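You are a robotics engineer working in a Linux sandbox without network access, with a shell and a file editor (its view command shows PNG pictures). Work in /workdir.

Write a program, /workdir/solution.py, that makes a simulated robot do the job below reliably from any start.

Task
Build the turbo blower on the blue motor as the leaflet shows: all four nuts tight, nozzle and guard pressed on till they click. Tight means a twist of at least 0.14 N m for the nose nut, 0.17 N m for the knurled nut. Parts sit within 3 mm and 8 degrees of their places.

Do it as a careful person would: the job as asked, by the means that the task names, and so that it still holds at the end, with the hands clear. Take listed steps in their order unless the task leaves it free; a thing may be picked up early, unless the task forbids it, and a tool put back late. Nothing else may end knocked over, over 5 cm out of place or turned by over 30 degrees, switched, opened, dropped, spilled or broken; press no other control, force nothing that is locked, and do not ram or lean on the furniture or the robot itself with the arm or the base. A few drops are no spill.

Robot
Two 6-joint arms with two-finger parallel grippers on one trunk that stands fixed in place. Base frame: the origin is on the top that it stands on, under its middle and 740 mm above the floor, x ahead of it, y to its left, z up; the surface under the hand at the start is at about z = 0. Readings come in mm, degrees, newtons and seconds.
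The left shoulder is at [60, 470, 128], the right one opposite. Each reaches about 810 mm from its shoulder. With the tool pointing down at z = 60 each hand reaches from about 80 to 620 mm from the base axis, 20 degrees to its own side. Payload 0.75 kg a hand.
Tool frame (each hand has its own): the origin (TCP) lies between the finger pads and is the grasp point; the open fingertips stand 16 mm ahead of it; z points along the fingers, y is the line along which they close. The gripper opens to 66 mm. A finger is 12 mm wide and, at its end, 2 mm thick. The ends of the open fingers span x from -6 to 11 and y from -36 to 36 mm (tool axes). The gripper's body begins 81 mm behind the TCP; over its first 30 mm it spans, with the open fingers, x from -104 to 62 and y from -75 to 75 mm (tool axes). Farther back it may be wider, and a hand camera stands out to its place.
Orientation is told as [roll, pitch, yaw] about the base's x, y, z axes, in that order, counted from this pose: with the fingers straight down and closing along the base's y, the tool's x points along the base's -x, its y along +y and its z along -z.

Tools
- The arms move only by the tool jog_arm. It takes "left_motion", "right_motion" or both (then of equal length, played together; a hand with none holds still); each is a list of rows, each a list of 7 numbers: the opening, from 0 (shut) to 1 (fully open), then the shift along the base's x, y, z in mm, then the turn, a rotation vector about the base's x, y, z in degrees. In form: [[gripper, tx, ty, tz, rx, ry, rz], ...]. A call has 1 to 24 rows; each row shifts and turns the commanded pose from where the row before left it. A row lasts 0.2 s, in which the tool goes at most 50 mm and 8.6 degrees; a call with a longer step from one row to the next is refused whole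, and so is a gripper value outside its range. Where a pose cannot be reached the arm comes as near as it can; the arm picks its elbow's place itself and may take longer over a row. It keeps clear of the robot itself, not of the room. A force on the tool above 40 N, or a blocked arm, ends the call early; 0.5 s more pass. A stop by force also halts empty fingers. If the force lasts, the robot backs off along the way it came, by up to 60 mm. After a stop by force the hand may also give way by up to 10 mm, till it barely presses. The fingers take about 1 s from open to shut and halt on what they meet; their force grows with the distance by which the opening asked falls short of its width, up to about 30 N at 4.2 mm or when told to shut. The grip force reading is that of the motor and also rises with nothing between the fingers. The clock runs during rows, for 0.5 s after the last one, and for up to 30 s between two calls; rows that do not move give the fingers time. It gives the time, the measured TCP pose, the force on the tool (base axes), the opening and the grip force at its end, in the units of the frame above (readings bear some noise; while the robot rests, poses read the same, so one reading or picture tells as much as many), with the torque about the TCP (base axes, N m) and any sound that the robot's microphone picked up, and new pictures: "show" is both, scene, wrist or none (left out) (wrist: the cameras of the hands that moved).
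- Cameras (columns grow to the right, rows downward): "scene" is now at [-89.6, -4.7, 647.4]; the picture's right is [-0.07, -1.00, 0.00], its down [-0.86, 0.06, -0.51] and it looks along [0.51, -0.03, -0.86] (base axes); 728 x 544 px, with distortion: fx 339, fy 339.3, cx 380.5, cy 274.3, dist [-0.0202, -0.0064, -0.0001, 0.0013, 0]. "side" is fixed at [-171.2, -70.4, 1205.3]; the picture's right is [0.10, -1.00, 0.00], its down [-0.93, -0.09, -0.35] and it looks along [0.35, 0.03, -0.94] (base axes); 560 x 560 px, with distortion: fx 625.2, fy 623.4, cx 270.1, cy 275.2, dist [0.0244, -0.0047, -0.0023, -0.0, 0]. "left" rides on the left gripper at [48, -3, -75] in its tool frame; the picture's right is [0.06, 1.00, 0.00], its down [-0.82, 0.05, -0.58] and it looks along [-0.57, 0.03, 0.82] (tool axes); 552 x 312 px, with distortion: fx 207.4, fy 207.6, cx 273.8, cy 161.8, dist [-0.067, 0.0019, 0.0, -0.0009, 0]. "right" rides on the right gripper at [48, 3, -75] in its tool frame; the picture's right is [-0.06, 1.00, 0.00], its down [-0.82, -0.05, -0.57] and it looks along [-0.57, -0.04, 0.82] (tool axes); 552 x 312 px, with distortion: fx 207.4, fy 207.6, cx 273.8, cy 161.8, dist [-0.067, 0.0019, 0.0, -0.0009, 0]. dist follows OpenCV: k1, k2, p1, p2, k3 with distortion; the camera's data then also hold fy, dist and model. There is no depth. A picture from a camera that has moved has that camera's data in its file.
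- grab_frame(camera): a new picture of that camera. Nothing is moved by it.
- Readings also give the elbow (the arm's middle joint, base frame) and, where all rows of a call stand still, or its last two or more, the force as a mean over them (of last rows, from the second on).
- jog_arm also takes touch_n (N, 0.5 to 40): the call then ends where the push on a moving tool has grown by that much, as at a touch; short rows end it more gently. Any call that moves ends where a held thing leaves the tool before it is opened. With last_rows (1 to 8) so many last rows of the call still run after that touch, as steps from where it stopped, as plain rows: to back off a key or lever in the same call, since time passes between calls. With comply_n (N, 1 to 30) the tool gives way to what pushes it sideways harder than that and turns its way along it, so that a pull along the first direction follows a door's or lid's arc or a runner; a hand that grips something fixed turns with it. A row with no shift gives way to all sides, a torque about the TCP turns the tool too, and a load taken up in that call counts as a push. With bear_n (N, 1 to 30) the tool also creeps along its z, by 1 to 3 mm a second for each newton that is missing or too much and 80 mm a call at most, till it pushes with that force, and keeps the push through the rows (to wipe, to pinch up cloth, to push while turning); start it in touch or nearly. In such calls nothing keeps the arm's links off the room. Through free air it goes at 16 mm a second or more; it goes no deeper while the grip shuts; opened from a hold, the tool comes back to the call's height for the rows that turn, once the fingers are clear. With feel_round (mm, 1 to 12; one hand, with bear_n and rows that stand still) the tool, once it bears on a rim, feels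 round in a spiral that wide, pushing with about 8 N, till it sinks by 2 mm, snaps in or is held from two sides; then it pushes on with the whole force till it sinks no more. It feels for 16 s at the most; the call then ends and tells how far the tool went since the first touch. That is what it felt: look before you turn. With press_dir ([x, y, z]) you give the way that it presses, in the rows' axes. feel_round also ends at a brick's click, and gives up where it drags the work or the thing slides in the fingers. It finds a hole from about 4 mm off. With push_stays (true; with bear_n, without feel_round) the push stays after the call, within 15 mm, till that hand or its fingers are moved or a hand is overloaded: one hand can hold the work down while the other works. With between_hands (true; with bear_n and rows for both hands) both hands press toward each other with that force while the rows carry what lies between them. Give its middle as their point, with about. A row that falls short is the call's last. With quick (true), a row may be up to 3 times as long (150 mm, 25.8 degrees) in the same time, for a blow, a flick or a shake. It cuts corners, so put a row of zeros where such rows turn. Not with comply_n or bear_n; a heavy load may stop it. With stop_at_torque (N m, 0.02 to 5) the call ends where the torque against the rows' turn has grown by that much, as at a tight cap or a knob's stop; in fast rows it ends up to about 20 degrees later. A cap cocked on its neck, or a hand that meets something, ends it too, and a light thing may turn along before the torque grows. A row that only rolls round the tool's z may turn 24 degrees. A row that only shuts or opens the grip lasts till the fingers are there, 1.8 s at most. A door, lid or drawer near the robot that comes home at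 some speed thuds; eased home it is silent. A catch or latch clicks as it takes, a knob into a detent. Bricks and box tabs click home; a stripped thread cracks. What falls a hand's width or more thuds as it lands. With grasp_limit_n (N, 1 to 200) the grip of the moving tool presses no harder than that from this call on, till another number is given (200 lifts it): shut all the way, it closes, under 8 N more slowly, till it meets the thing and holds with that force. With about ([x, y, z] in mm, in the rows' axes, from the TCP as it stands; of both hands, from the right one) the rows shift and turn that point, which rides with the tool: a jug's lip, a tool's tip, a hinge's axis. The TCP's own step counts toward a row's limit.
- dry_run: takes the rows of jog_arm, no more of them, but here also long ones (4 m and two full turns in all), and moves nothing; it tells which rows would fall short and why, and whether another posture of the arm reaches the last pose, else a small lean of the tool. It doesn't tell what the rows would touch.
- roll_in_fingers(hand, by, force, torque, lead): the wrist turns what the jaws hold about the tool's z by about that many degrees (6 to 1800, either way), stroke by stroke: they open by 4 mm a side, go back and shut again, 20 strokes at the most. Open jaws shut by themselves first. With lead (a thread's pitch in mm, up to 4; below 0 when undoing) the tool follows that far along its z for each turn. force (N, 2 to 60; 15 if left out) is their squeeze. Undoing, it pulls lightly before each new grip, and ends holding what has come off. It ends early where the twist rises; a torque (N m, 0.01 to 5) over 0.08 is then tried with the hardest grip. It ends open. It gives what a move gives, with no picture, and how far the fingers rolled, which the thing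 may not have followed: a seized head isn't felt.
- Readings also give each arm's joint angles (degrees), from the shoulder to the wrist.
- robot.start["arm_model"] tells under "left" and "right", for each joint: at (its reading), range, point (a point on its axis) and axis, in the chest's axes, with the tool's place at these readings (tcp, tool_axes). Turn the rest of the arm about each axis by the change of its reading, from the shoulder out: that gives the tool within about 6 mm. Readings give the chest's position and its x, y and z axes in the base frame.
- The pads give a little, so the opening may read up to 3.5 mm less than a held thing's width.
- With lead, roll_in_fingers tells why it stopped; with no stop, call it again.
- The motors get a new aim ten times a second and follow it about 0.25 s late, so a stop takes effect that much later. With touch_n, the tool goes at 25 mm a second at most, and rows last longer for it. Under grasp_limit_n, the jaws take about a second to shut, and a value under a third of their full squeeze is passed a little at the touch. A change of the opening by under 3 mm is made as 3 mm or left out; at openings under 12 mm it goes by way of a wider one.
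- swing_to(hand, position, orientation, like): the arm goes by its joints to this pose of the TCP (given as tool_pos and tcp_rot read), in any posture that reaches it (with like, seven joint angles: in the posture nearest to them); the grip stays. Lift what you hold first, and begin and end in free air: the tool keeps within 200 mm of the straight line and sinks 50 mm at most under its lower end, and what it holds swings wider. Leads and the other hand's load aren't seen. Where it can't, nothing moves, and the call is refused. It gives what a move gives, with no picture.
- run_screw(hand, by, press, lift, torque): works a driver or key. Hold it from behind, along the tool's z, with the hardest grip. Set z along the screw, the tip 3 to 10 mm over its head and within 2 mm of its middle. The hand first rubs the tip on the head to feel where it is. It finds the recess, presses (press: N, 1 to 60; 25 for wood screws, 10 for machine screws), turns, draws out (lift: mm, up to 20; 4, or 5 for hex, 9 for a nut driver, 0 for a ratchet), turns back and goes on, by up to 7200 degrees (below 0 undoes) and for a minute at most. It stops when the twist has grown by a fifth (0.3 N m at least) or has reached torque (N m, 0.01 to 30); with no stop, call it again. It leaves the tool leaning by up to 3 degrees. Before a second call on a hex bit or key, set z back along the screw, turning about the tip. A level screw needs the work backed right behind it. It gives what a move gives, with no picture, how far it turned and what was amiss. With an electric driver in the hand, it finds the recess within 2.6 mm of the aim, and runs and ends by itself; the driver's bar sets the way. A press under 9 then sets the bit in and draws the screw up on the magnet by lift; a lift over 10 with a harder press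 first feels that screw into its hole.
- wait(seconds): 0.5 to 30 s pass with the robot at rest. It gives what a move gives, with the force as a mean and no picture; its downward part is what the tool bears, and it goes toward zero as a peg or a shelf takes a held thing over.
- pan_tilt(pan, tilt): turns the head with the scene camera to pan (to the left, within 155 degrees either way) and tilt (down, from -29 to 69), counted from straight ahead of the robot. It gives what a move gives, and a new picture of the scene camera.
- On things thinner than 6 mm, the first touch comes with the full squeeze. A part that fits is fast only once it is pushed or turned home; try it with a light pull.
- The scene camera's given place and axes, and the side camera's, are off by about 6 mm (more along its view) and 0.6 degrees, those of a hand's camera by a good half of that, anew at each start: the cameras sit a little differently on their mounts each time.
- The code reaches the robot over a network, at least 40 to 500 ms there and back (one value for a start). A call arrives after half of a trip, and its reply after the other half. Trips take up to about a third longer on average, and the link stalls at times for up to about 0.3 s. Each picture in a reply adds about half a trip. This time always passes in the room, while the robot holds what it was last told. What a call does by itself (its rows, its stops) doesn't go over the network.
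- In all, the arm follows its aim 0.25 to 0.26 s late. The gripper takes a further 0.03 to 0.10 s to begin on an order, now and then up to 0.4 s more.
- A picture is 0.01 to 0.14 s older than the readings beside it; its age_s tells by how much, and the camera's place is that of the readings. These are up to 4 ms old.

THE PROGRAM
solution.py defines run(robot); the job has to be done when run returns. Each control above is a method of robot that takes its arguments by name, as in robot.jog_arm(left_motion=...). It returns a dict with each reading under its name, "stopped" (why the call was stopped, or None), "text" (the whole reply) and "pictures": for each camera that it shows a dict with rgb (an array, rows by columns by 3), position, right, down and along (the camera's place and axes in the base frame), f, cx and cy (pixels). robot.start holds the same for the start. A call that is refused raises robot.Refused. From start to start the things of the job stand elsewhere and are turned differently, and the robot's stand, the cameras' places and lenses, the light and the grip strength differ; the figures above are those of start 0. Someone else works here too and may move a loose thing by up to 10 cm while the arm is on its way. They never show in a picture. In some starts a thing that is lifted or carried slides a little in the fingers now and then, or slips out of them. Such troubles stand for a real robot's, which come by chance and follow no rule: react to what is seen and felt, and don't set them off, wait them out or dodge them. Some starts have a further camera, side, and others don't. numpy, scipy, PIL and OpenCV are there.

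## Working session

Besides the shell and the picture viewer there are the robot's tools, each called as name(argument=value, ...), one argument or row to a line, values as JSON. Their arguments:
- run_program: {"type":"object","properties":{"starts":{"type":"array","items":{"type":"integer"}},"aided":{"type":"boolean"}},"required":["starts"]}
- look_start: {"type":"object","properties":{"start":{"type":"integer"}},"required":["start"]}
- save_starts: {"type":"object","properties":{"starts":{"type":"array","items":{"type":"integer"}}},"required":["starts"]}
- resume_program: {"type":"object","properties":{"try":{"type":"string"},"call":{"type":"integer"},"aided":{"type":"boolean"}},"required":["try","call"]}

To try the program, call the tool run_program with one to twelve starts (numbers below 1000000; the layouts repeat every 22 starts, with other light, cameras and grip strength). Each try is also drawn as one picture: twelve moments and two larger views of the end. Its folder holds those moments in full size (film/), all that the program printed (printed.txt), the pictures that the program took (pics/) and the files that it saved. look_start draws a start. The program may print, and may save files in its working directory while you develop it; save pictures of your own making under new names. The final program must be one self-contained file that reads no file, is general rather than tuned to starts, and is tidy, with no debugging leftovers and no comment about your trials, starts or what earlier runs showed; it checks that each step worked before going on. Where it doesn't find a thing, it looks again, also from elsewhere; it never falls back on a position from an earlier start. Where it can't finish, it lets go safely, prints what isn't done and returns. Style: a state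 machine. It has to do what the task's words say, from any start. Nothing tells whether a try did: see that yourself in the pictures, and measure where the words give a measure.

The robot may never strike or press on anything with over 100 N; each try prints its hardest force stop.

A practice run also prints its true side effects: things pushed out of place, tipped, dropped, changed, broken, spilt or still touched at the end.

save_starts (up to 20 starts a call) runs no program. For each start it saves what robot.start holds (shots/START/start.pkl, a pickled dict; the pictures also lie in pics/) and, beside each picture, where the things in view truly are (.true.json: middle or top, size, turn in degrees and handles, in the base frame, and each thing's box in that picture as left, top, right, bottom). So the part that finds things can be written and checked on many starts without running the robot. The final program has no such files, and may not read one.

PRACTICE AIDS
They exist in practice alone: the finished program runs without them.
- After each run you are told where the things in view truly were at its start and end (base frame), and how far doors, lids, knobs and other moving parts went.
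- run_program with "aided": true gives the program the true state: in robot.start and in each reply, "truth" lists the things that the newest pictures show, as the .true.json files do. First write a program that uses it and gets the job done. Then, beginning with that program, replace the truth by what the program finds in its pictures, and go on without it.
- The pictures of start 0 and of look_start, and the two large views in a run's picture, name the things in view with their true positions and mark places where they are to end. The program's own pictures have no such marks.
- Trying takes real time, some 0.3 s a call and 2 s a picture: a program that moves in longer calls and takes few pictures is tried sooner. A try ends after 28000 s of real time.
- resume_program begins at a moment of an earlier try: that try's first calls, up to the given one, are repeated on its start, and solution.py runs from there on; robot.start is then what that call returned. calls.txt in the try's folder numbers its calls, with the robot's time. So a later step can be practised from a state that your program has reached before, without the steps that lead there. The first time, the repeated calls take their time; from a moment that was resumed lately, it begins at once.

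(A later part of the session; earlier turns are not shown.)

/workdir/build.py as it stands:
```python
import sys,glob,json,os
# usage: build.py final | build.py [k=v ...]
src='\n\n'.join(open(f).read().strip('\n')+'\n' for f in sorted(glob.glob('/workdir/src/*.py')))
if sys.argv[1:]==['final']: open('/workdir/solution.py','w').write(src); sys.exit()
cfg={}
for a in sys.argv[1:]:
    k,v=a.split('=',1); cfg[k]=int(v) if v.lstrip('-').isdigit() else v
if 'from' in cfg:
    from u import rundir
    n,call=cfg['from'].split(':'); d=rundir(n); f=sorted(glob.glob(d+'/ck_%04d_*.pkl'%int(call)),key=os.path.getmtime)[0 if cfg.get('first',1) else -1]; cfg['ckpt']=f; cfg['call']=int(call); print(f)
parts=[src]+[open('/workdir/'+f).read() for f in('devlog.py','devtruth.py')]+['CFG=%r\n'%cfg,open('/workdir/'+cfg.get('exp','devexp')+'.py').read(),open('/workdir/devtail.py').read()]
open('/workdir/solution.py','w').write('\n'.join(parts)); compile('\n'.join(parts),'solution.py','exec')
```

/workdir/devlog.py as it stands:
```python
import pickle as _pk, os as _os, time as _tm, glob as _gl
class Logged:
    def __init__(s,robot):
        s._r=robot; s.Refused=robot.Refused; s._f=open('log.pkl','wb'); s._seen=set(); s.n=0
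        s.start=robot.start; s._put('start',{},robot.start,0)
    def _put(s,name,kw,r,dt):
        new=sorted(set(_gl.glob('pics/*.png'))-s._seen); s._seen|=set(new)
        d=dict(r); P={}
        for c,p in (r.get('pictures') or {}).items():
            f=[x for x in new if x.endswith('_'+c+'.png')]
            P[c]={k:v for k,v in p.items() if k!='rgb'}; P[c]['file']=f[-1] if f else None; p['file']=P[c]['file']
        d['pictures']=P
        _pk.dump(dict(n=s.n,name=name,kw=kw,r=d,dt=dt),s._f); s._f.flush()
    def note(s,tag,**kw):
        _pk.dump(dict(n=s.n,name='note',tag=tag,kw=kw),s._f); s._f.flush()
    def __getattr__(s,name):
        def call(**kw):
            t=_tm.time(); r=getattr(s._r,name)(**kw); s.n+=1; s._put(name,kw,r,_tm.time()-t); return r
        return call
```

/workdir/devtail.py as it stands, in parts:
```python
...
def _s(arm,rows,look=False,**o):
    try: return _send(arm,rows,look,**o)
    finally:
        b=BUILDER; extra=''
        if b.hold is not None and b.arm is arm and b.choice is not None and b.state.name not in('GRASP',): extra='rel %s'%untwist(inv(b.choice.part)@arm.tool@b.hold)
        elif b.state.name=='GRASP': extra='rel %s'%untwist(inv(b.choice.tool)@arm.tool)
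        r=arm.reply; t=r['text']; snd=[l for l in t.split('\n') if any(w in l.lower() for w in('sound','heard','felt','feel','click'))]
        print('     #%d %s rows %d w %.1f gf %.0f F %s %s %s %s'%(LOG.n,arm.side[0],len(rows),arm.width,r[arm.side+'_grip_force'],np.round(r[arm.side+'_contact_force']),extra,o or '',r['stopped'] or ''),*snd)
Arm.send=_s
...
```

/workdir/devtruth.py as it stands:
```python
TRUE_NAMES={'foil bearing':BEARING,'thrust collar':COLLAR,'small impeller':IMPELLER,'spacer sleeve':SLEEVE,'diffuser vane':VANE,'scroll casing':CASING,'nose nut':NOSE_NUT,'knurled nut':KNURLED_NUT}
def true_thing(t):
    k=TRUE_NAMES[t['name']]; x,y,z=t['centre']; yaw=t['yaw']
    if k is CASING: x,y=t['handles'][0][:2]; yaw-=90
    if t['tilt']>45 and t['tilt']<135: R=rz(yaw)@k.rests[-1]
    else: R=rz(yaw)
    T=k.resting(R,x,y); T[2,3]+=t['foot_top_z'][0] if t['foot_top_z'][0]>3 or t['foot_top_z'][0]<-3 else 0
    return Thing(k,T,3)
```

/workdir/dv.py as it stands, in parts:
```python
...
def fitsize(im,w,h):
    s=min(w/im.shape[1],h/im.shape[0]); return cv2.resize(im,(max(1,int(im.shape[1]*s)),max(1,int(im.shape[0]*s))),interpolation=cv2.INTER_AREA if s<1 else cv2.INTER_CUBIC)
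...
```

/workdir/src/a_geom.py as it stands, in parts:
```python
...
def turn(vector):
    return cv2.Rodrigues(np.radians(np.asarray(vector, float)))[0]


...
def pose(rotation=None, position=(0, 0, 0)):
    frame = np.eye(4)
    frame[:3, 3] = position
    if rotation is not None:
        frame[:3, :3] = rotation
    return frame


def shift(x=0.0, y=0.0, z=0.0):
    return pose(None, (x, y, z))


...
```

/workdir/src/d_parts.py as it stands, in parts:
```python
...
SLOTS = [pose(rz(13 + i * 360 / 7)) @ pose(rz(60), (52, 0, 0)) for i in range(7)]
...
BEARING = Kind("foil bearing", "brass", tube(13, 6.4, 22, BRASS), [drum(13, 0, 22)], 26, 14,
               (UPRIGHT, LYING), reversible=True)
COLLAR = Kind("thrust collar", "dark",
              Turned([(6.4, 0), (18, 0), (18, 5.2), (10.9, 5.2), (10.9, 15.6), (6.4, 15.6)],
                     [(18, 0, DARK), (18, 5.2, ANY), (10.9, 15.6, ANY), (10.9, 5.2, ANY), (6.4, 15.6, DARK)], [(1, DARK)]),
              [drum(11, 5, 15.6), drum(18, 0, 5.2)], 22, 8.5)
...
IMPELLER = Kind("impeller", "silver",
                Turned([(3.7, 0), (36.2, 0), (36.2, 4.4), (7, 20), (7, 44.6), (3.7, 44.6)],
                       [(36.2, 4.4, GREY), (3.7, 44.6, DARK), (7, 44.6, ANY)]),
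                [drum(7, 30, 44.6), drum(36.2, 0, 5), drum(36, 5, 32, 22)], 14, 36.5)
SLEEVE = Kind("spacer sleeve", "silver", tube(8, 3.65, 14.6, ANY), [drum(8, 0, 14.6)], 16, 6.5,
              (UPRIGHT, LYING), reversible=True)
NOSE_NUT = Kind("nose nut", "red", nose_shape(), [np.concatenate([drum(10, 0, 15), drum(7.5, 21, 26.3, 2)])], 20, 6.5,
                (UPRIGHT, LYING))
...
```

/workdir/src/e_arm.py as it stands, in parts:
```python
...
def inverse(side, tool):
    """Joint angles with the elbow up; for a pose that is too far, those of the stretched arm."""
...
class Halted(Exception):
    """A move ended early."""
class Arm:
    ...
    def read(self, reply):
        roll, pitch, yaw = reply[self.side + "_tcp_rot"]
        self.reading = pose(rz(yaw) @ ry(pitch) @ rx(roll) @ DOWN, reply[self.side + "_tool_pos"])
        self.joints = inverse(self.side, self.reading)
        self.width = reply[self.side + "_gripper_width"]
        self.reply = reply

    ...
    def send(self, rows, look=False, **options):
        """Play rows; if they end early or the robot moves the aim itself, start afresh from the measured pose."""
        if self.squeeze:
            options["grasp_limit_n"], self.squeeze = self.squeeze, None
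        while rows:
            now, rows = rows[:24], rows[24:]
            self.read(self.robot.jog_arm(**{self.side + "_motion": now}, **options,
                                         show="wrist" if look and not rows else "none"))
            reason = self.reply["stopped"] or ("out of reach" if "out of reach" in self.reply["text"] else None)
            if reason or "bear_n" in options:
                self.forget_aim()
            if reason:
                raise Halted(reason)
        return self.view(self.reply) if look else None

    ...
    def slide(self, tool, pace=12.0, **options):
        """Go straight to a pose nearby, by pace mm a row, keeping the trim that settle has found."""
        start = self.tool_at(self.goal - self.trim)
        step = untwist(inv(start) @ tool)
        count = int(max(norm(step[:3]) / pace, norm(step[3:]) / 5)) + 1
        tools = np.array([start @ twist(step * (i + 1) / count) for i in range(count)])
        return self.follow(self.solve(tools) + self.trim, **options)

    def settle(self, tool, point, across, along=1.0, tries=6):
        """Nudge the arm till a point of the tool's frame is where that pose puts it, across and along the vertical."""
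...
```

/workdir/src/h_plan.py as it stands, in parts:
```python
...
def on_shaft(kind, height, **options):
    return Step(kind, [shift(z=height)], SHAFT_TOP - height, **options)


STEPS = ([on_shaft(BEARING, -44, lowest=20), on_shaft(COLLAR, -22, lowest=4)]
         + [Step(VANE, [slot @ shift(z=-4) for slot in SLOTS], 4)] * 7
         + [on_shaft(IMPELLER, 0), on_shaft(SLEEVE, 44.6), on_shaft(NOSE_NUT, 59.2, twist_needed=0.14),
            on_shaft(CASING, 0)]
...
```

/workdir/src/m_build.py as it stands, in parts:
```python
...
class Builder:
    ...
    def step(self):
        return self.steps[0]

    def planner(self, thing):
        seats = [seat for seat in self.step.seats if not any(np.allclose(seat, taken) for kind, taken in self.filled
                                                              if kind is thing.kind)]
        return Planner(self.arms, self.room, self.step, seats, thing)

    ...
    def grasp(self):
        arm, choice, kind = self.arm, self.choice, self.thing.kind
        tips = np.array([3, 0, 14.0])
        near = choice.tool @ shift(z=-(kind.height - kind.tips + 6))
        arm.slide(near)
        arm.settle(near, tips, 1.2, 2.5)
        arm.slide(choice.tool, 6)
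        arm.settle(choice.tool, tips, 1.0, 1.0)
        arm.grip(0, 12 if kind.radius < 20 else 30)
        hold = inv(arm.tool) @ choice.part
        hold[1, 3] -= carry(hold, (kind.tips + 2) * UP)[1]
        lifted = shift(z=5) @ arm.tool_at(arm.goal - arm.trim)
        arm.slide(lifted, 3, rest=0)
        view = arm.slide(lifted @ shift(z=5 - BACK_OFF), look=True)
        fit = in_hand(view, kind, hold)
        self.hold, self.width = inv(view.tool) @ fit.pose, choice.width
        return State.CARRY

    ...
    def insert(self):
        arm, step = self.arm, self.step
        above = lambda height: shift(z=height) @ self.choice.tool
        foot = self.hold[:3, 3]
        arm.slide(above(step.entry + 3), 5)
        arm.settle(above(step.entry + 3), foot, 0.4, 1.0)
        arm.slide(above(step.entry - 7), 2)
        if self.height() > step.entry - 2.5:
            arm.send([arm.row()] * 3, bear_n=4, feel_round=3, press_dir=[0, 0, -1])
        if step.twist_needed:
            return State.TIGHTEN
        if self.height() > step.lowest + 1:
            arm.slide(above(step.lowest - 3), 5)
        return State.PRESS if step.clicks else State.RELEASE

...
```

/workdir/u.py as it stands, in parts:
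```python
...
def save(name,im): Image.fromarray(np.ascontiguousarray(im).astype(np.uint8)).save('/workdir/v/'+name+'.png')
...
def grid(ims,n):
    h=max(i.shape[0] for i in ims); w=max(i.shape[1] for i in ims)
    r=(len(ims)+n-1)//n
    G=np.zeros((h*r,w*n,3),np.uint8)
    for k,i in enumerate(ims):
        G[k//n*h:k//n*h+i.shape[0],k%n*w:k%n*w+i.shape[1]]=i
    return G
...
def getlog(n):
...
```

View /workdir/runs/011_start0/film.png

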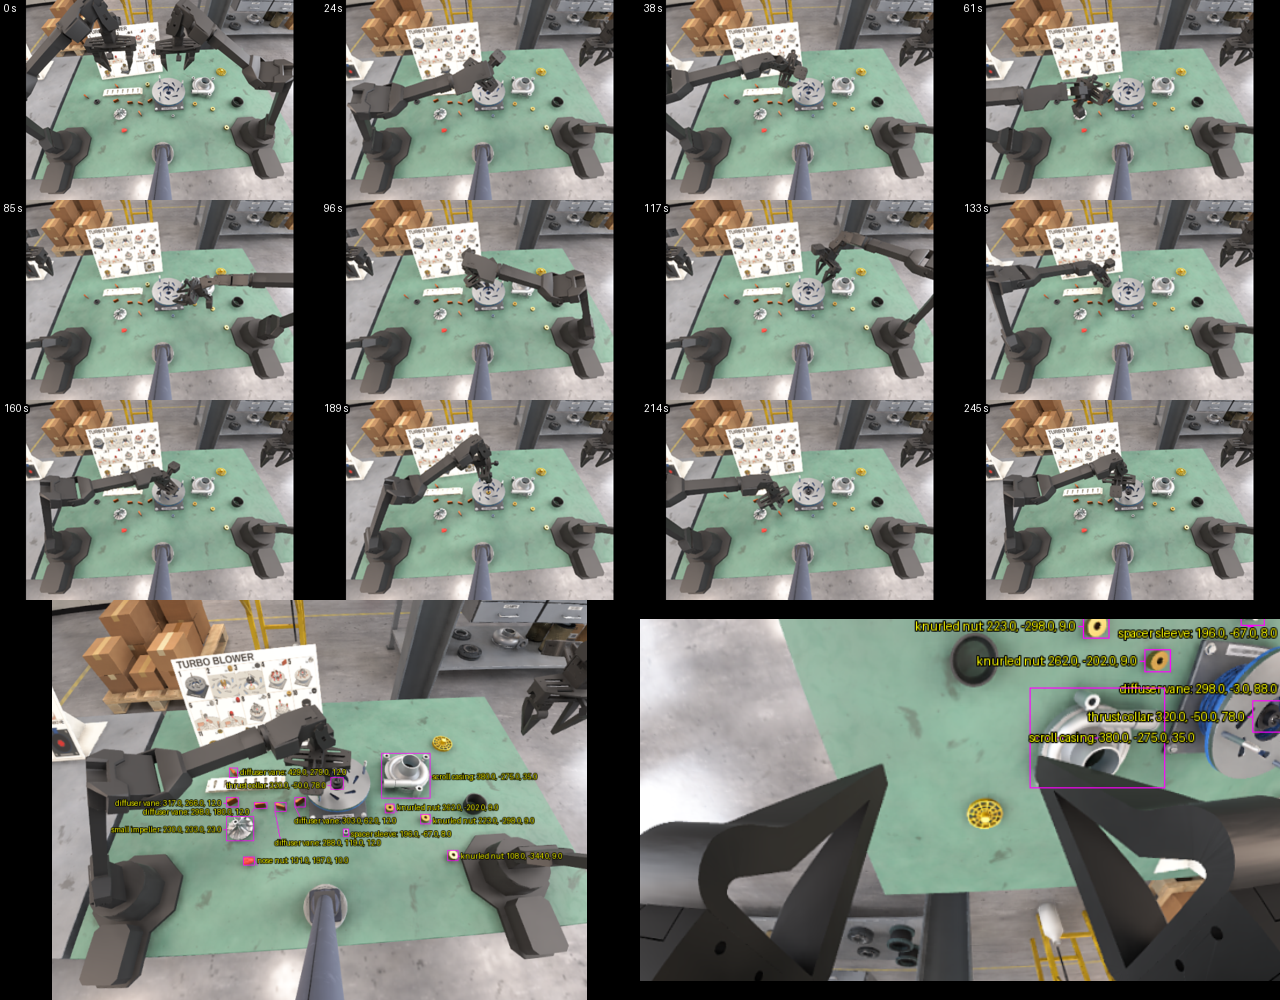

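```bash
cd /workdir && cat > srv.py <<'E'
from dv import *
def cmds(n):
    L=getlog(n); cmd={}; out=[]
    for e in L:
        if 'r' not in e: continue
        r=e['r']; kw=e['kw']
        for h in SG:
            if e['name']=='swing_to' and kw['hand']==h: cmd[h]=pose(rpy(kw['orientation']),kw['position']); path=[cmd[h]]
            elif e['name']=='jog_arm' and h+'_motion' in kw and h in cmd:
                path=[]
                for row in kw[h+'_motion']: cmd[h]=pose(turn(row[4:])@cmd[h][:3,:3],cmd[h][:3,3]+row[1:4]); path.append(cmd[h])
                if r['stopped'] or 'bear_n' in kw: del cmd[h]; continue
            else:
                if e['name']=='roll_in_fingers': cmd.pop(kw['hand'],None)
                continue
            q=inverse(h,pose(rpy(r[h+'_tcp_rot']),r[h+'_tool_pos'])); out.append(dict(n=e['n'],h=h,c=inverse(h,cmd[h]),q=q,qr=np.delete(r[h+'_joint angles'],2),path=inverse(h,np.array(path)),t=r['time_s']))
    return out
if __name__=='__main__':
    p={}
    for o in cmds(11):
        if o['n']>=30 and o['h'] in p:
            a=p[o['h']]; print(o['n'],len(o['path']),'dc',np.clip(o['c']-a['c'],-9.99,9.99),'dq',np.clip(o['qr']-a['qr'],-9.99,9.99),'err',o['qr']-o['c'],'q3 %.0f'%o['q'][2])
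        p[o['h']]=o
E
python srv.py
```

```text
30 19 dc [-9.99 -9.99  9.99 -9.99  9.99  9.99] dq [-9.99 -9.99  9.99 -9.99  9.99  9.99] err [-0.08  1.14  0.21  0.17 -0.19 -0.51] q3 102
31 18 dc [ 9.99  9.99 -9.99  3.28 -9.99 -9.26] dq [ 9.99  9.99 -9.99  3.1  -9.99 -8.7 ] err [-0.14  0.32 -0.11 -0.46  0.23  0.5 ] q3 91
32 5 dc [ 0.17  4.95 -0.46  0.19 -4.92 -0.19] dq [ 0.3  5.2 -0.2  0.1 -4.3 -0.2] err [-0.01  0.56  0.16 -0.55  0.84  0.48] q3 90
33 2 dc [-0.23  0.13 -1.12 -0.02  1.08 -0.02] dq [ 0.   0.2 -1.1  0.1  0.6 -0.2] err [ 0.22  0.63  0.18 -0.43  0.36  0.31] q3 89
34 2 dc [-0.24 -2.6   1.34  0.08 -0.66 -0.18] dq [-0.2 -0.3  0.7  0.2 -0.4 -0.1] err [ 0.27  2.94 -0.46 -0.32  0.62  0.38] q3 90
35 4 dc [ 0.29  4.21 -1.29  0.06 -1.39 -0.03] dq [ 0.   1.7 -0.4  0.  -1.6  0. ] err [-0.02  0.43  0.43 -0.37  0.41  0.41] q3 90
36 2 dc [ 0.3   0.18  0.51 -0.19 -0.34  0.62] dq [ 0.2  0.   0.  -0.1 -0.5  0.4] err [-0.12  0.25 -0.08 -0.28  0.25  0.2 ] q3 90
37 2 dc [-0.01 -1.01  0.84  0.06 -0.41 -0.1 ] dq [ 0.1  0.1  0.8  0.3 -0.4 -0.1] err [-0.02  1.37 -0.12 -0.04  0.26  0.2 ] q3 90
38 2 dc [-0.45  1.05 -1.43  0.08  1.01 -0.42] dq [-0.1  0.  -0.5 -0.2  0.7 -0.1] err [ 0.34  0.31  0.81 -0.32 -0.05  0.53] q3 90
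39 2 dc [-0.03  0.17 -0.31  0.01  0.13 -0.05] dq [ 0.   0.2 -0.4  0.   0.1  0. ] err [ 0.37  0.34  0.72 -0.34 -0.09  0.57] q3 89
40 3 dc [0. 0. 0. 0. 0. 0.] dq [-0.2  0.2 -0.4  0.2  0.  -0.6] err [ 0.17  0.54  0.32 -0.14 -0.09 -0.03] q3 89
41 2 dc [ 0.   -2.69 -0.3  -0.11  0.74  0.19] dq [ 0.1 -0.2 -0.1 -0.1  0.9  0.5] err [ 0.27  3.03  0.51 -0.12  0.07  0.28] q3 89
42 6 dc [-0.26 -6.71  2.08 -0.35  5.37  0.31] dq [-0.3 -7.2  2.1 -0.2  4.6  0. ] err [ 0.23  2.54  0.54  0.02 -0.7  -0.03] q3 91
43 12 dc [ 9.99  9.99 -9.99 -9.6   9.99  9.99] dq [ 9.99  9.99 -9.99 -9.4   9.99  9.99] err [-0.04  0.46  0.52  0.22  0.05 -0.09] q3 44
44 3 dc [ 0.69 -7.64  9.99 -2.07 -9.99  2.  ] dq [ 0.7  -5.    9.99 -1.9  -9.99  1.9 ] err [-0.03  3.1  -0.46  0.39  0.75 -0.2 ] q3 55
45 2 dc [-0.47  2.24 -1.61  0.19  1.1  -0.64] dq [-0.2  0.  -0.8 -0.1  0.7 -0.4] err [0.23 0.86 0.35 0.09 0.36 0.04] q3 55
46 2 dc [ 0.12  0.32 -0.04 -0.03 -0.3   0.13] dq [ 0.   0.2 -0.2 -0.1  0.   0. ] err [ 0.11  0.74  0.18  0.03  0.66 -0.09] q3 55
47 2 dc [ 0.29 -0.16  0.08 -0.07  0.01  0.25] dq [ 0.1  0.  -0.1 -0.1  0.   0.2] err [-0.08  0.9   0.01 -0.    0.65 -0.14] q3 54
48 2 dc [-0.03 -2.28  1.18 -0.03 -0.55  0.13] dq [ 0.1  0.   0.8 -0.2 -0.6  0.4] err [ 0.05  3.18 -0.37 -0.18  0.6   0.13] q3 55
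49 2 dc [-0.08 -0.   -1.32  0.07  1.01 -0.33] dq [ 0.  -0.1 -0.8  0.1  1.  -0.1] err [ 0.13  3.08  0.14 -0.15  0.59  0.36] q3 55
50 2 dc [-0.26  2.07 -0.07  0.04 -0.34 -0.14] dq [-0.1  0.  -0.2  0.1 -0.3 -0.4] err [ 0.28  1.01  0.01 -0.09  0.63  0.1 ] q3 54
51 7 dc [-0.   -1.59  2.83 -0.19 -2.15  0.64] dq [ 0.   0.   2.3  0.  -2.1  0.5] err [ 0.28  2.6  -0.52  0.1   0.69 -0.04] q3 56
52 20 dc [ 0.    4.16  9.99 -1.3  -9.99  2.85] dq [-0.1   2.4   9.99 -1.5  -9.99  3.1 ] err [ 0.18  0.84 -0.73 -0.1   0.75  0.21] q3 70
53 3 dc [0. 0. 0. 0. 0. 0.] dq [ 0.   0.1  0.1 -0.1  0.   0. ] err [ 0.18  0.94 -0.63 -0.2   0.75  0.21] q3 70
54 16 dc [-0.   -1.76 -9.99  1.78  9.99 -4.05] dq [ 0.   -2.1  -9.99  2.    9.99 -4.2 ] err [0.18 0.61 0.36 0.03 0.16 0.06] q3 51
55 16 dc [-9.99 -9.99  9.99 -2.3  -9.99 -9.99] dq [-9.99 -9.99  9.99 -2.4  -9.99 -9.99] err [ 0.33  1.48  0.27 -0.08 -0.1   0.12] q3 127
56 5 dc [-1.32  5.97  5.21 -1.16 -8.92  1.07] dq [-1.4  4.6  5.1 -0.9 -9.2  1. ] err [ 0.25  0.11  0.17  0.18 -0.37  0.04] q3 132
57 2 dc [-0.21 -2.58 -1.26  0.23  1.25 -0.77] dq [-0.4 -0.7 -0.8 -0.1  1.2 -0.7] err [ 0.07  1.99  0.63 -0.14 -0.42  0.11] q3 132
58 2 dc [ 0.62  2.5   1.05 -0.11 -0.94  0.8 ] dq [ 0.4  0.5  0.5 -0.1 -0.9  0.7] err [-0.16 -0.01  0.08 -0.13 -0.38  0.01] q3 132
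59 4 dc [-0.72  1.73  1.13 -0.55 -2.85  0.33] dq [-0.3  1.4  1.3 -0.4 -2.8  0.2] err [ 0.27 -0.34  0.25  0.01 -0.33 -0.12] q3 133
60 2 dc [-0.17  0.06 -0.91  0.03  0.55 -0.58] dq [-0.2  0.4 -0.5  0.   0.5 -0.4] err [ 0.24  0.01  0.66 -0.02 -0.37  0.05] q3 133
61 3 dc [0. 0. 0. 0. 0. 0.] dq [-0.1  0.   0.  -0.2  0.   0.2] err [ 0.14  0.01  0.66 -0.22 -0.37  0.25] q3 133
62 2 dc [-0.   -2.98 -0.41  0.38  1.1  -0.28] dq [ 0.  -1.3 -0.2  0.4  1.1 -0.3] err [ 0.14  1.69  0.88 -0.2  -0.38  0.24] q3 133
63 6 dc [ 1.9  -5.7  -5.04  1.46  9.99 -0.91] dq [ 1.5  -5.7  -5.2   1.7   9.99 -1.  ] err [-0.26  1.69  0.71  0.03 -0.22  0.14] q3 128
64 24 dc [ 9.99  9.99 -9.99  9.99  9.99  9.99] dq [ 9.99  9.99 -9.99  9.99  9.99  9.99] err [-0.28  0.84  0.08  0.11  0.22 -0.27] q3 48
65 8 dc [ 6.54  9.99 -9.99  2.26  2.54  9.99] dq [ 6.7   9.99 -9.99  2.1   2.5   9.99] err [-0.12  0.93 -0.02 -0.05  0.18 -0.37] q3 31
66 3 dc [-0.78 -4.5   6.69  1.29 -4.81  0.25] dq [-0.4 -2.5  7.   1.1 -4.9  0.5] err [ 0.26  2.92  0.29 -0.24  0.09 -0.12] q3 38
67 2 dc [-0.11  3.11 -3.32  0.02  2.15  0.02] dq [-0.2  0.2 -2.1  0.2  1.3  0.1] err [ 0.18  0.01  1.51 -0.06 -0.76 -0.04] q3 36
68 2 dc [ 0.19 -2.61  2.08 -0.02 -1.42 -0.09] dq [ 0.   0.2  0.7  0.  -0.7  0. ] err [-0.01  2.82  0.12 -0.04 -0.04  0.05] q3 37
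69 2 dc [ 0.07 -0.32  0.37 -0.01 -0.05  0.04] dq [ 0.  -0.1  0.   0.   0.   0. ] err [-0.08  3.04 -0.25 -0.03  0.01  0.01] q3 37
70 2 dc [ 0.04 -0.31  0.41 -0.   -0.1   0.01] dq [ 0.1 -0.2  0.6  0.  -0.1  0. ] err [-0.03  3.15 -0.06 -0.02  0.01  0.  ] q3 37
71 2 dc [ 0.07  2.57 -1.68 -0.    1.05  0.09] dq [ 0.1  0.3 -1.9  0.   1.4  0.3] err [ 0.01  0.88 -0.28 -0.02  0.36  0.21] q3 35
72 2 dc [-0.38 -2.46  2.09  0.03 -1.56 -0.52] dq [-0.2  0.   1.6  0.2 -1.3 -0.9] err [ 0.18  3.34 -0.77  0.15  0.62 -0.17] q3 37
73 6 dc [ 0.   -0.75  3.3   0.   -2.55 -0.22] dq [-0.1 -0.9  3.8  0.  -2.8 -0.1] err [ 0.08  3.18 -0.26  0.14  0.36 -0.05] q3 41
74 19 dc [-0.    1.85  9.99  0.24 -9.99 -1.34] dq [ 0.   -1.3   9.99  0.4  -9.99 -1.1 ] err [ 0.08  0.03 -0.74  0.3   0.91  0.18] q3 57
75 3 dc [0. 0. 0. 0. 0. 0.] dq [-0.2  0.   0.  -0.3 -0.6  0. ] err [-0.12  0.03 -0.74  0.    0.31  0.18] q3 58
76 16 dc [ 0.    3.23 -9.99 -0.43  9.99  2.28] dq [ 0.1   4.   -9.99 -0.4   9.99  2.  ] err [-0.02  0.8  -0.14  0.03  0.3  -0.1 ] q3 30
77 14 dc [ 3.71 -9.99  9.99 -4.43 -9.99 -9.99] dq [ 3.6  -9.99  9.99 -4.2  -9.99 -9.99] err [-0.13  0.21 -0.24  0.26  0.48 -0.16] q3 105
78 5 dc [ 0.26  3.19  3.91 -0.01 -7.05 -0.23] dq [ 0.3  3.4  3.4 -0.1 -6.6  0.1] err [-0.09  0.42 -0.76  0.17  0.93  0.17] q3 108
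79 4 dc [-0.    1.62  1.08 -0.   -2.7   0.  ] dq [ 0.   1.5  1.3  0.  -2.8 -0.1] err [-0.09  0.3  -0.54  0.17  0.83  0.07] q3 109
80 3 dc [0. 0. 0. 0. 0. 0.] dq [ 0.1  0.   0.3 -0.1 -0.5 -0.4] err [ 0.01  0.3  -0.24  0.07  0.33 -0.33] q3 110
81 2 dc [-0.   -2.77 -1.03  0.    1.26 -0.  ] dq [ 0.  -0.7 -0.7  0.2  1.4 -0.1] err [ 0.01  2.37  0.09  0.27  0.47 -0.43] q3 109
82 6 dc [ 0.   -4.63 -4.16  0.    8.76 -0.  ] dq [ 0.  -4.8 -3.7  0.   8.3 -0.1] err [ 0.01  2.2   0.55  0.27  0.01 -0.53] q3 105
83 24 dc [-1.24  9.99 -9.99 -0.35  9.99 -9.99] dq [-1.1   9.99 -9.99 -0.8   9.99 -9.99] err [ 0.15  0.15  0.75 -0.18 -0.25  0.2 ] q3 58
84 14 dc [-0.42  5.95  1.31 -0.14 -9.62 -9.99] dq [-0.4   8.8   0.1  -0.1  -9.2  -9.99] err [ 0.17  3.   -0.45 -0.14  0.17  0.06] q3 58
85 3 dc [ 0.92 -0.38  2.41 -1.53 -2.67 -1.84] dq [ 0.6 -0.7  2.8 -1.2 -2.8 -2.1] err [-0.15  2.68 -0.06  0.19  0.05 -0.21] q3 61
86 2 dc [ 0.01 -0.03 -1.16  0.    0.89 -0.01] dq [ 0.   0.  -0.7 -0.1  1.   0.1] err [-0.15  2.71  0.4   0.08  0.15 -0.09] q3 60
87 2 dc [-0.04  1.7   0.16 -0.   -0.56 -0.  ] dq [ 0.   0.   0.  -0.1 -0.6  0. ] err [-0.12  1.01  0.24 -0.02  0.11 -0.09] q3 60
88 2 dc [ 0.05 -1.89  1.52 -0.01 -0.62  0.12] dq [ 0.  -0.2  0.9  0.  -0.5  0. ] err [-0.17  2.7  -0.37 -0.01  0.24 -0.22] q3 61
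89 2 dc [ 0.02  1.22 -1.26  0.    0.86  0.  ] dq [0.  0.  0.1 0.  0.  0. ] err [-0.18  1.49  0.99 -0.01 -0.62 -0.22] q3 61
90 2 dc [ 0.02  1.29 -0.6   0.    0.43  0.  ] dq [ 0.1  0.  -0.7  0.   0.6  0. ] err [-0.1   0.2   0.88 -0.02 -0.46 -0.22] q3 61
91 2 dc [ 0.    0.04  1.06 -0.   -0.8   0.05] dq [ 0.   0.1  0.2 -0.1 -0.4  0.1] err [-0.1   0.26  0.02 -0.11 -0.05 -0.17] q3 61
92 6 dc [-0.    0.26  1.47 -0.01 -1.73  0.17] dq [-0.1  0.3  1.3  0.  -1.4  0. ] err [-0.2   0.3  -0.15 -0.1   0.28 -0.34] q3 62
93 3 dc [0. 0. 0. 0. 0. 0.] dq [ 0.   0.2  0.   0.1 -0.1  0. ] err [-0.2   0.5  -0.15 -0.    0.18 -0.34] q3 62
94 5 dc [-0.   -2.78 -4.94  0.04  5.18 -0.4 ] dq [ 0.1 -0.4 -4.3  0.   4.7  0. ] err [-0.1   2.87  0.49 -0.04 -0.3   0.05] q3 58
```

```bash
cd /workdir && cat > t.py <<'E'
from dv import *
fs=sorted(glob.glob('runs/003_start1/pics/*.png')+glob.glob('runs/004_start0/pics/*.png'))
ims=[]
for f in fs:
    im=np.array(Image.open(f).convert('RGB')); im=fitsize(im,270,160); cv2.putText(im,f[6:8]+f[-14:-4],(0,12),0,.4,(255,0,0)); ims.append(im)
save('a',grid(ims,6))
E
python t.py
```

```text
(no output)
```

View /workdir/v/a.png

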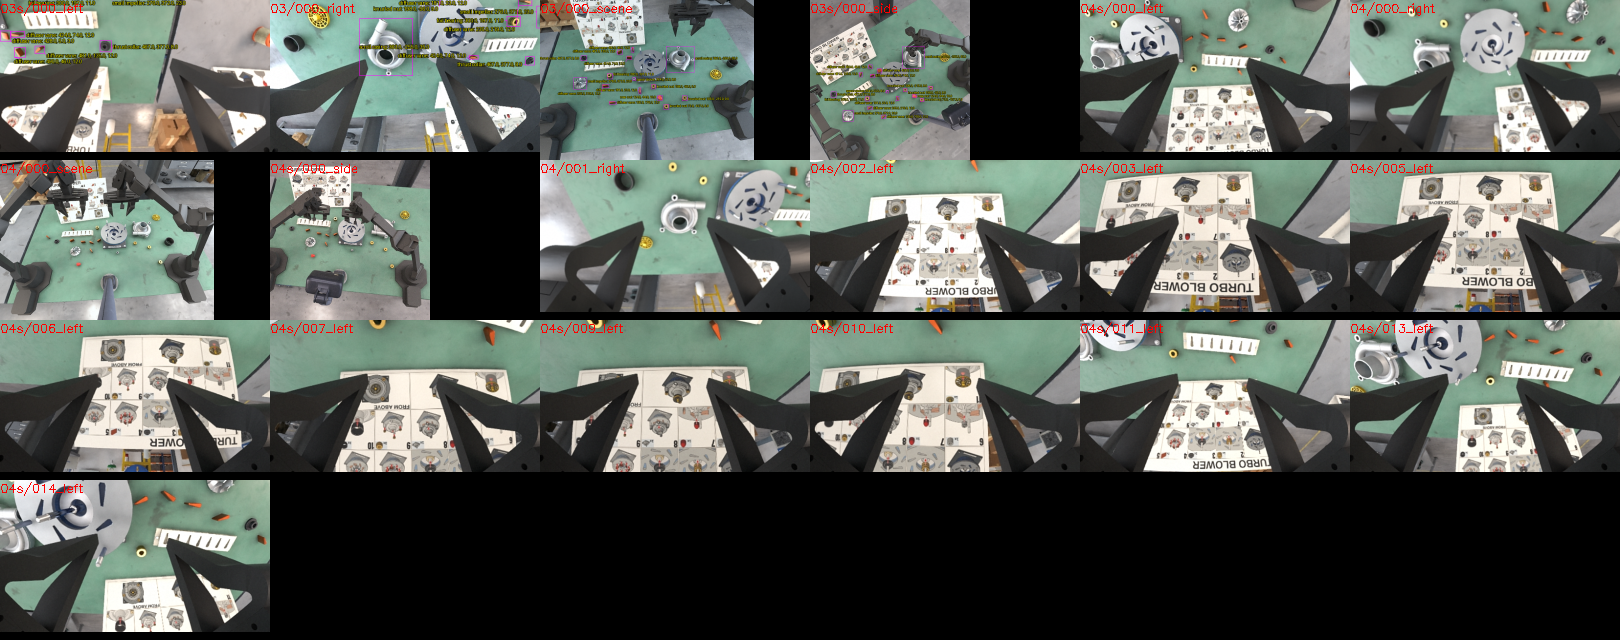

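```bash
cd /workdir && cat > t.py <<'E'
from dv import *
ims=[up(np.array(Image.open(f'runs/004_start0/pics/{n}_left.png').convert('RGB'))[::-1,::-1][:,110:440],2.5) for n in('005','007','009','010')]
save('a',grid(ims,2))
E
python t.py
```

```text
(no output)
```

View /workdir/v/a.png

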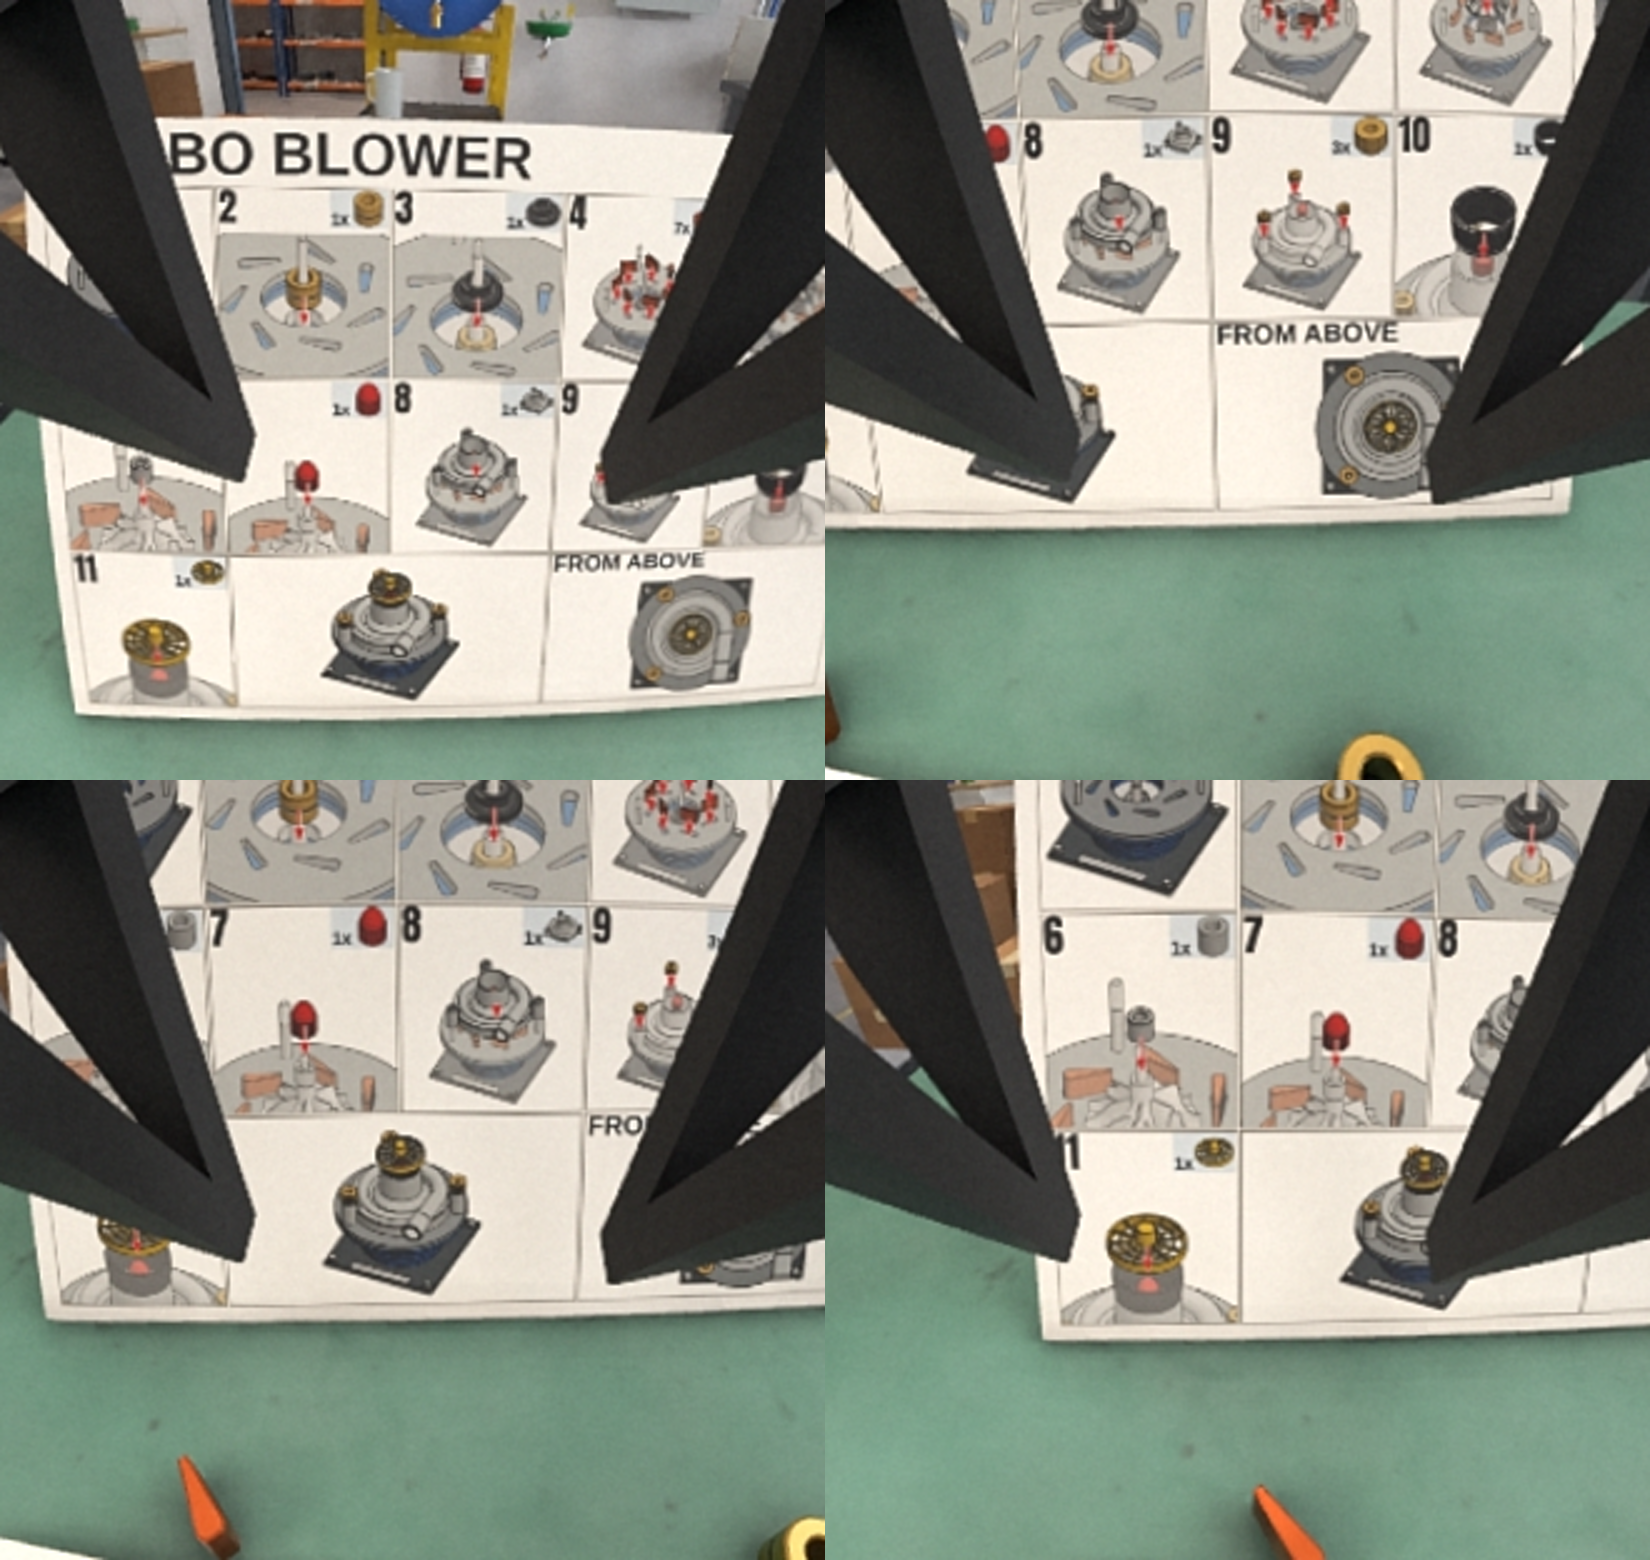

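```bash
cd /workdir && python - <<'E'
s=open('src/h_plan.py').read()
s=s.replace('''on_shaft(BEARING, -44, lowest=20), on_shaft(COLLAR, -22, lowest=4)''','''on_shaft(BEARING, -34.5, lowest=6), on_shaft(COLLAR, -12.5)''').replace('''shift(z=-4) for slot in SLOTS], 4)''','''shift(z=-6.5) for slot in SLOTS], 6.5)''')
s=s.replace('on_shaft(IMPELLER, 0), on_shaft(SLEEVE, 44.6), on_shaft(NOSE_NUT, 59.2','on_shaft(IMPELLER, 3.2), on_shaft(SLEEVE, 48), on_shaft(NOSE_NUT, 62.8')
open('src/h_plan.py','w').write(s)
s=open('src/m_build.py').read()
s=s.replace('np.allclose(seat, taken)','np.allclose(seat[:2], taken[:2])')
s=s.replace('''        arm.settle(near, tips, 1.2, 2.5)
''','''        arm.settle(near, tips, 1.8, 4)
''').replace('arm.settle(choice.tool, tips, 1.0, 1.0)','arm.settle(choice.tool, tips, 1.5, 1.5)')
s=s.replace('''        arm.slide(above(step.entry + 3), 5)
        arm.settle(above(step.entry + 3), foot, 0.4, 1.0)''','''        arm.slide(above(step.entry + 5), 5)
        arm.settle(above(step.entry + 5), foot, 0.7, 3.5)''')
open('src/m_build.py','w').write(s)
E
python build.py from=11_0:94 stop=TIGHTEN
```

```text
/workdir/runs/011_start0/ck_0094_NEXT.pkl
```

resume_program(
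  try="runs/011_start0",
  call=94,
  aided=true,
)

```text
start 0: the program ran to its end; ended at 288 s after 16 calls; force stops 0; side effects: tb vane6 is still touched; picture: runs/012_start0/film.png
truly, at the start (base frame, mm): foil bearing middle [425.0, 78.0, 11.0], turned -8.0 degrees; thrust collar middle [321.0, 387.0, 8.0], turned 58.0 degrees; small impeller middle [230.0, 233.0, 23.0], turned 158.0 degrees; spacer sleeve middle [196.0, -67.0, 8.0], turned -18.0 degrees; diffuser vane middle [303.0, 62.0, 12.0], turned 120.0 degrees; diffuser vane middle [298.0, 180.0, 12.0], turned 89.0 degrees; diffuser vane middle [221.0, 117.0, 12.0], turned 32.0 degrees; diffuser vane middle [358.0, 457.0, 12.0], turned 52.0 degrees; diffuser vane middle [317.0, 266.0, 12.0], turned 115.0 degrees; diffuser vane middle [288.0, 119.0, 12.0], turned 63.0 degrees; diffuser vane middle [429.0, 279.0, 12.0], turned -137.0 degrees; scroll casing middle [380.0, -275.0, 35.0], turned 177.0 degrees; nose nut middle [131.0, 197.0, 10.0], turned -84.0 degrees; knurled nut middle [223.0, -298.0, 9.0], turned -41.0 degrees; knurled nut middle [262.0, -202.0, 9.0], turned -178.0 degrees; knurled nut middle [108.0, -344.0, 9.0], turned 106.0 degrees
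truly, at the end (base frame, mm): foil bearing middle [320.0, -50.0, 59.0], turned 0.0 degrees; thrust collar middle [320.0, -50.0, 78.0], turned -121.0 degrees; small impeller middle [230.0, 233.0, 23.0], turned 158.0 degrees; spacer sleeve middle [196.0, -67.0, 8.0], turned -18.0 degrees; diffuser vane middle [303.0, 62.0, 12.0], turned 120.0 degrees; diffuser vane middle [298.0, 180.0, 12.0], turned 89.0 degrees; diffuser vane middle [298.0, -3.0, 88.0], turned 176.0 degrees; diffuser vane middle [358.0, 457.0, 12.0], turned 52.0 degrees; diffuser vane middle [317.0, 266.0, 12.0], turned 115.0 degrees; diffuser vane middle [269.0, -38.0, 88.0], turned -133.0 degrees; scroll casing middle [380.0, -275.0, 35.0], turned 177.0 degrees; nose nut middle [131.0, 197.0, 10.0], turned -84.0 degrees; knurled nut middle [223.0, -298.0, 9.0], turned -41.0 degrees; knurled nut middle [262.0, -202.0, 9.0], turned -178.0 degrees; knurled nut middle [108.0, -344.0, 9.0], turned 106.0 degrees; inlet nozzle middle [254.0, -452.0, 18.0], turned -56.0 degrees
Traceback (most recent call last):
  File "solution.py", line 1432, in _s
    try: return _send(arm,rows,look,**o)
                ~~~~~^^^^^^^^^^^^^^^^^^^
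  File "solution.py", line 638, in send
    raise Halted(reason)
<run_path>.Halted: stopped in row 3 (left hand): it sank and bears again, or is held from two sides; the commanded pose is now the measured one
end INSERT left 15 calls 110
```

```bash
cd /workdir && cat runs/012_start0/trace.txt | head -30; cat runs/012_start0/calls.txt | tail -5; python - <<'E'
from dv import *
L=getlog('12_0'); print(L[-1]['r']['text']); print(L[0]['r'].keys(), L[0]['r']['pictures'].keys()); print(sum(e.get('dt',0) for e in L))
E
```

```text
#94 NEXT diffuser vane left 15
#94 APPROACH diffuser vane left 15
     #96 l rows 41 w 18.5 gf 0 F [ 2. -2.  5.]   
   sharpen diffuser vane share 0.61 n 43 [-0.09  2.67 -0.02  0.01 -0.01  0.89]
#96 GRASP diffuser vane left 15
     #97 l rows 5 w 18.5 gf 0 F [ 1. -1.  6.] rel [  0.81   1.39 -15.21  -0.2    0.06   0.12]  
     #98 l rows 4 w 18.5 gf 0 F [ 1. -1.  6.] rel [ 1.03  1.08  0.75 -0.3   0.04 -0.  ]  
     #99 l rows 2 w 18.5 gf 0 F [-8. 10.  0.] rel [-1.    0.99  2.83 -0.5  -0.05  0.1 ]  
     #100 l rows 2 w 18.5 gf 0 F [-6.  8. -2.] rel [ 0.53 -0.85 -1.62 -0.7  -0.05  0.21]  
     #101 l rows 2 w 18.5 gf 0 F [ 2. -4.  3.] rel [ 0.27 -0.28  0.2  -0.6   0.05  0.21]  
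     #102 l rows 3 w 6.6 gf 22 F [ 1. -1.  6.] rel [ 0.03 -0.06  0.6  -0.6  -0.05  0.2 ]  
     #103 l rows 2 w 6.6 gf 22 F [ 0. -3. -8.] rel [ 0.25 -0.26 -5.27 -0.21  0.16  0.2 ]  
     #104 l rows 6 w 6.6 gf 22 F [ 1. -2. -7.] rel [  1.05  -0.57 -56.08  -0.33   0.2    0.39]  
   in_hand diffuser vane share 0.84 n 59 [-0.77  0.35  0.6   0.79  0.7   0.56]
#104 CARRY diffuser vane left 15
     #106 l rows 36 w 6.6 gf 22 F [ 1. -3.  5.] rel [ 1.02  0.37 17.85  0.08  0.11  0.04]  
   in_hand diffuser vane share 0.71 n 50 [-0.69  0.33  0.68  0.36  1.01 -1.2 ]
#106 INSERT diffuser vane left 15
     #107 l rows 3 w 6.6 gf 22 F [ 11. -27.   4.] rel [ 0.61 -0.61  7.94 -0.08  0.47 -0.06]  
     #108 l rows 2 w 6.6 gf 23 F [-2.  4. -3.] rel [-0.46 -0.02 11.03 -0.18  0.27  0.13]  
     #109 l rows 7 w 6.6 gf 22 F [  7. -17.  12.] rel [-0.12  1.1   7.73  0.41 -0.15 -0.03]  
     #110 l rows 3 w 6.3 gf 22 F [-3.  6. -1.] rel [-1.72 -0.03 -0.51  1.51 -0.35  0.36] {'bear_n': 4, 'feel_round': 3, 'press_dir': [0, 0, -1]} stopped in row 3 (left hand): it sank and bears again, or is held from two sides; the commanded pose is now the measured one
Traceback (most recent call last):
  File "solution.py", line 1454, in run
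    b.state=b.one() if hasattr(b,'one') else getattr(b,b.state.name.lower())()
                                             ~~~~~~~~~~~~~~~~~~~~~~~~~~~~~~~^^
  File "solution.py", line 1327, in insert
    arm.send([arm.row()] * 3, bear_n=4, feel_round=3, press_dir=[0, 0, -1])
    ~~~~~~~~^^^^^^^^^^^^^^^^^^^^^^^^^^^^^^^^^^^^^^^^^^^^^^^^^^^^^^^^^^^^^^^
  File "solution.py", line 1432, in _s
106 276.1 s jog_arm
107 277.5 s jog_arm
108 278.6 s jog_arm
109 280.8 s jog_arm
110 287.5 s jog_arm
time_s: 287.5
left_tool_pos: [265.1, -45.5, 102.5]
left_tcp_rot: [3.2, -2.4, -133.7]
left_contact_force: [-3.4, 6.2, -1.4]
left_mean force: [4.4, -9.47, 8.58]
left_torque: [0.05, -0.08, 0.02]
left_gripper_width: 6.3
left_grip_force: 21.8
left_joint angles: [68.0, 40.9, 0.0, 51.8, 0.8, 83.4, -65.7]
left_elbow: [150.0, 246.0, 315.9]
right_tool_pos: [280.5, -472.9, 292.7]
right_tcp_rot: [0.1, -0.1, -2.3]
right_contact_force: [-0.1, -0.1, 0.2]
right_mean force: [0.13, -0.02, -0.1]
right_torque: [0.03, 0.0, 0.02]
right_gripper_width: 66.1
right_grip_force: 0.1
right_joint angles: [-0.9, -24.9, 0.0, 101.9, 0.1, 102.9, 1.4]
right_elbow: [-12.0, -469.1, 425.0]
left joints allow a turn about the tool's z of: [110.0, -240.0]
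the left tool went since the first touch: [-0.3, 2.5, -8.0]
chest position: [-0.0, 0.0, 128.1]
chest axes: [[1.0, 0.0, 0.0], [0.0, 1.0, 0.0], [0.0, 0.0, 1.0]]
head pan, tilt: [-3.8, 59.2]
stopped in row 3 (left hand): it sank and bears again, or is held from two sides; the commanded pose is now the measured one
dict_keys(['stopped', 'text', 'time_s', 'left_tool_pos', 'left_tcp_rot', 'left_contact_force', 'left_torque', 'left_gripper_width', 'left_grip_force', 'left_joint angles', 'left_elbow', 'right_tool_pos', 'right_tcp_rot', 'right_contact_force', 'right_torque', 'right_gripper_width', 'right_grip_force', 'right_joint angles', 'right_elbow', "left joints allow a turn about the tool's z of", 'chest position', 'chest axes', 'head pan, tilt', 'truth', 'pictures', 'arm_model']) dict_keys(['left'])
33.98564600944519
```

```bash
cd /workdir && python - <<'E'
s=open('src/e_arm.py').read()
s=s.replace('''            if reason:
                raise Halted(reason)''','''            if reason and "feel_round" not in options:
                raise Halted(reason)''')
open('src/e_arm.py','w').write(s)
s=open('devtail.py').read()
s=s.replace("r['stopped'] or ''),*snd)","(r['stopped'] or '').replace('; the commanded pose is now the measured one','')[:150]),*[x for x in snd if 'stopped' not in x],r.get('the %s tool went since the first touch'%arm.side,''))")
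open('devtail.py','w').write(s)
E
python build.py from=11_0:94 stop=TIGHTEN
```

```text
/workdir/runs/011_start0/ck_0094_NEXT.pkl
```

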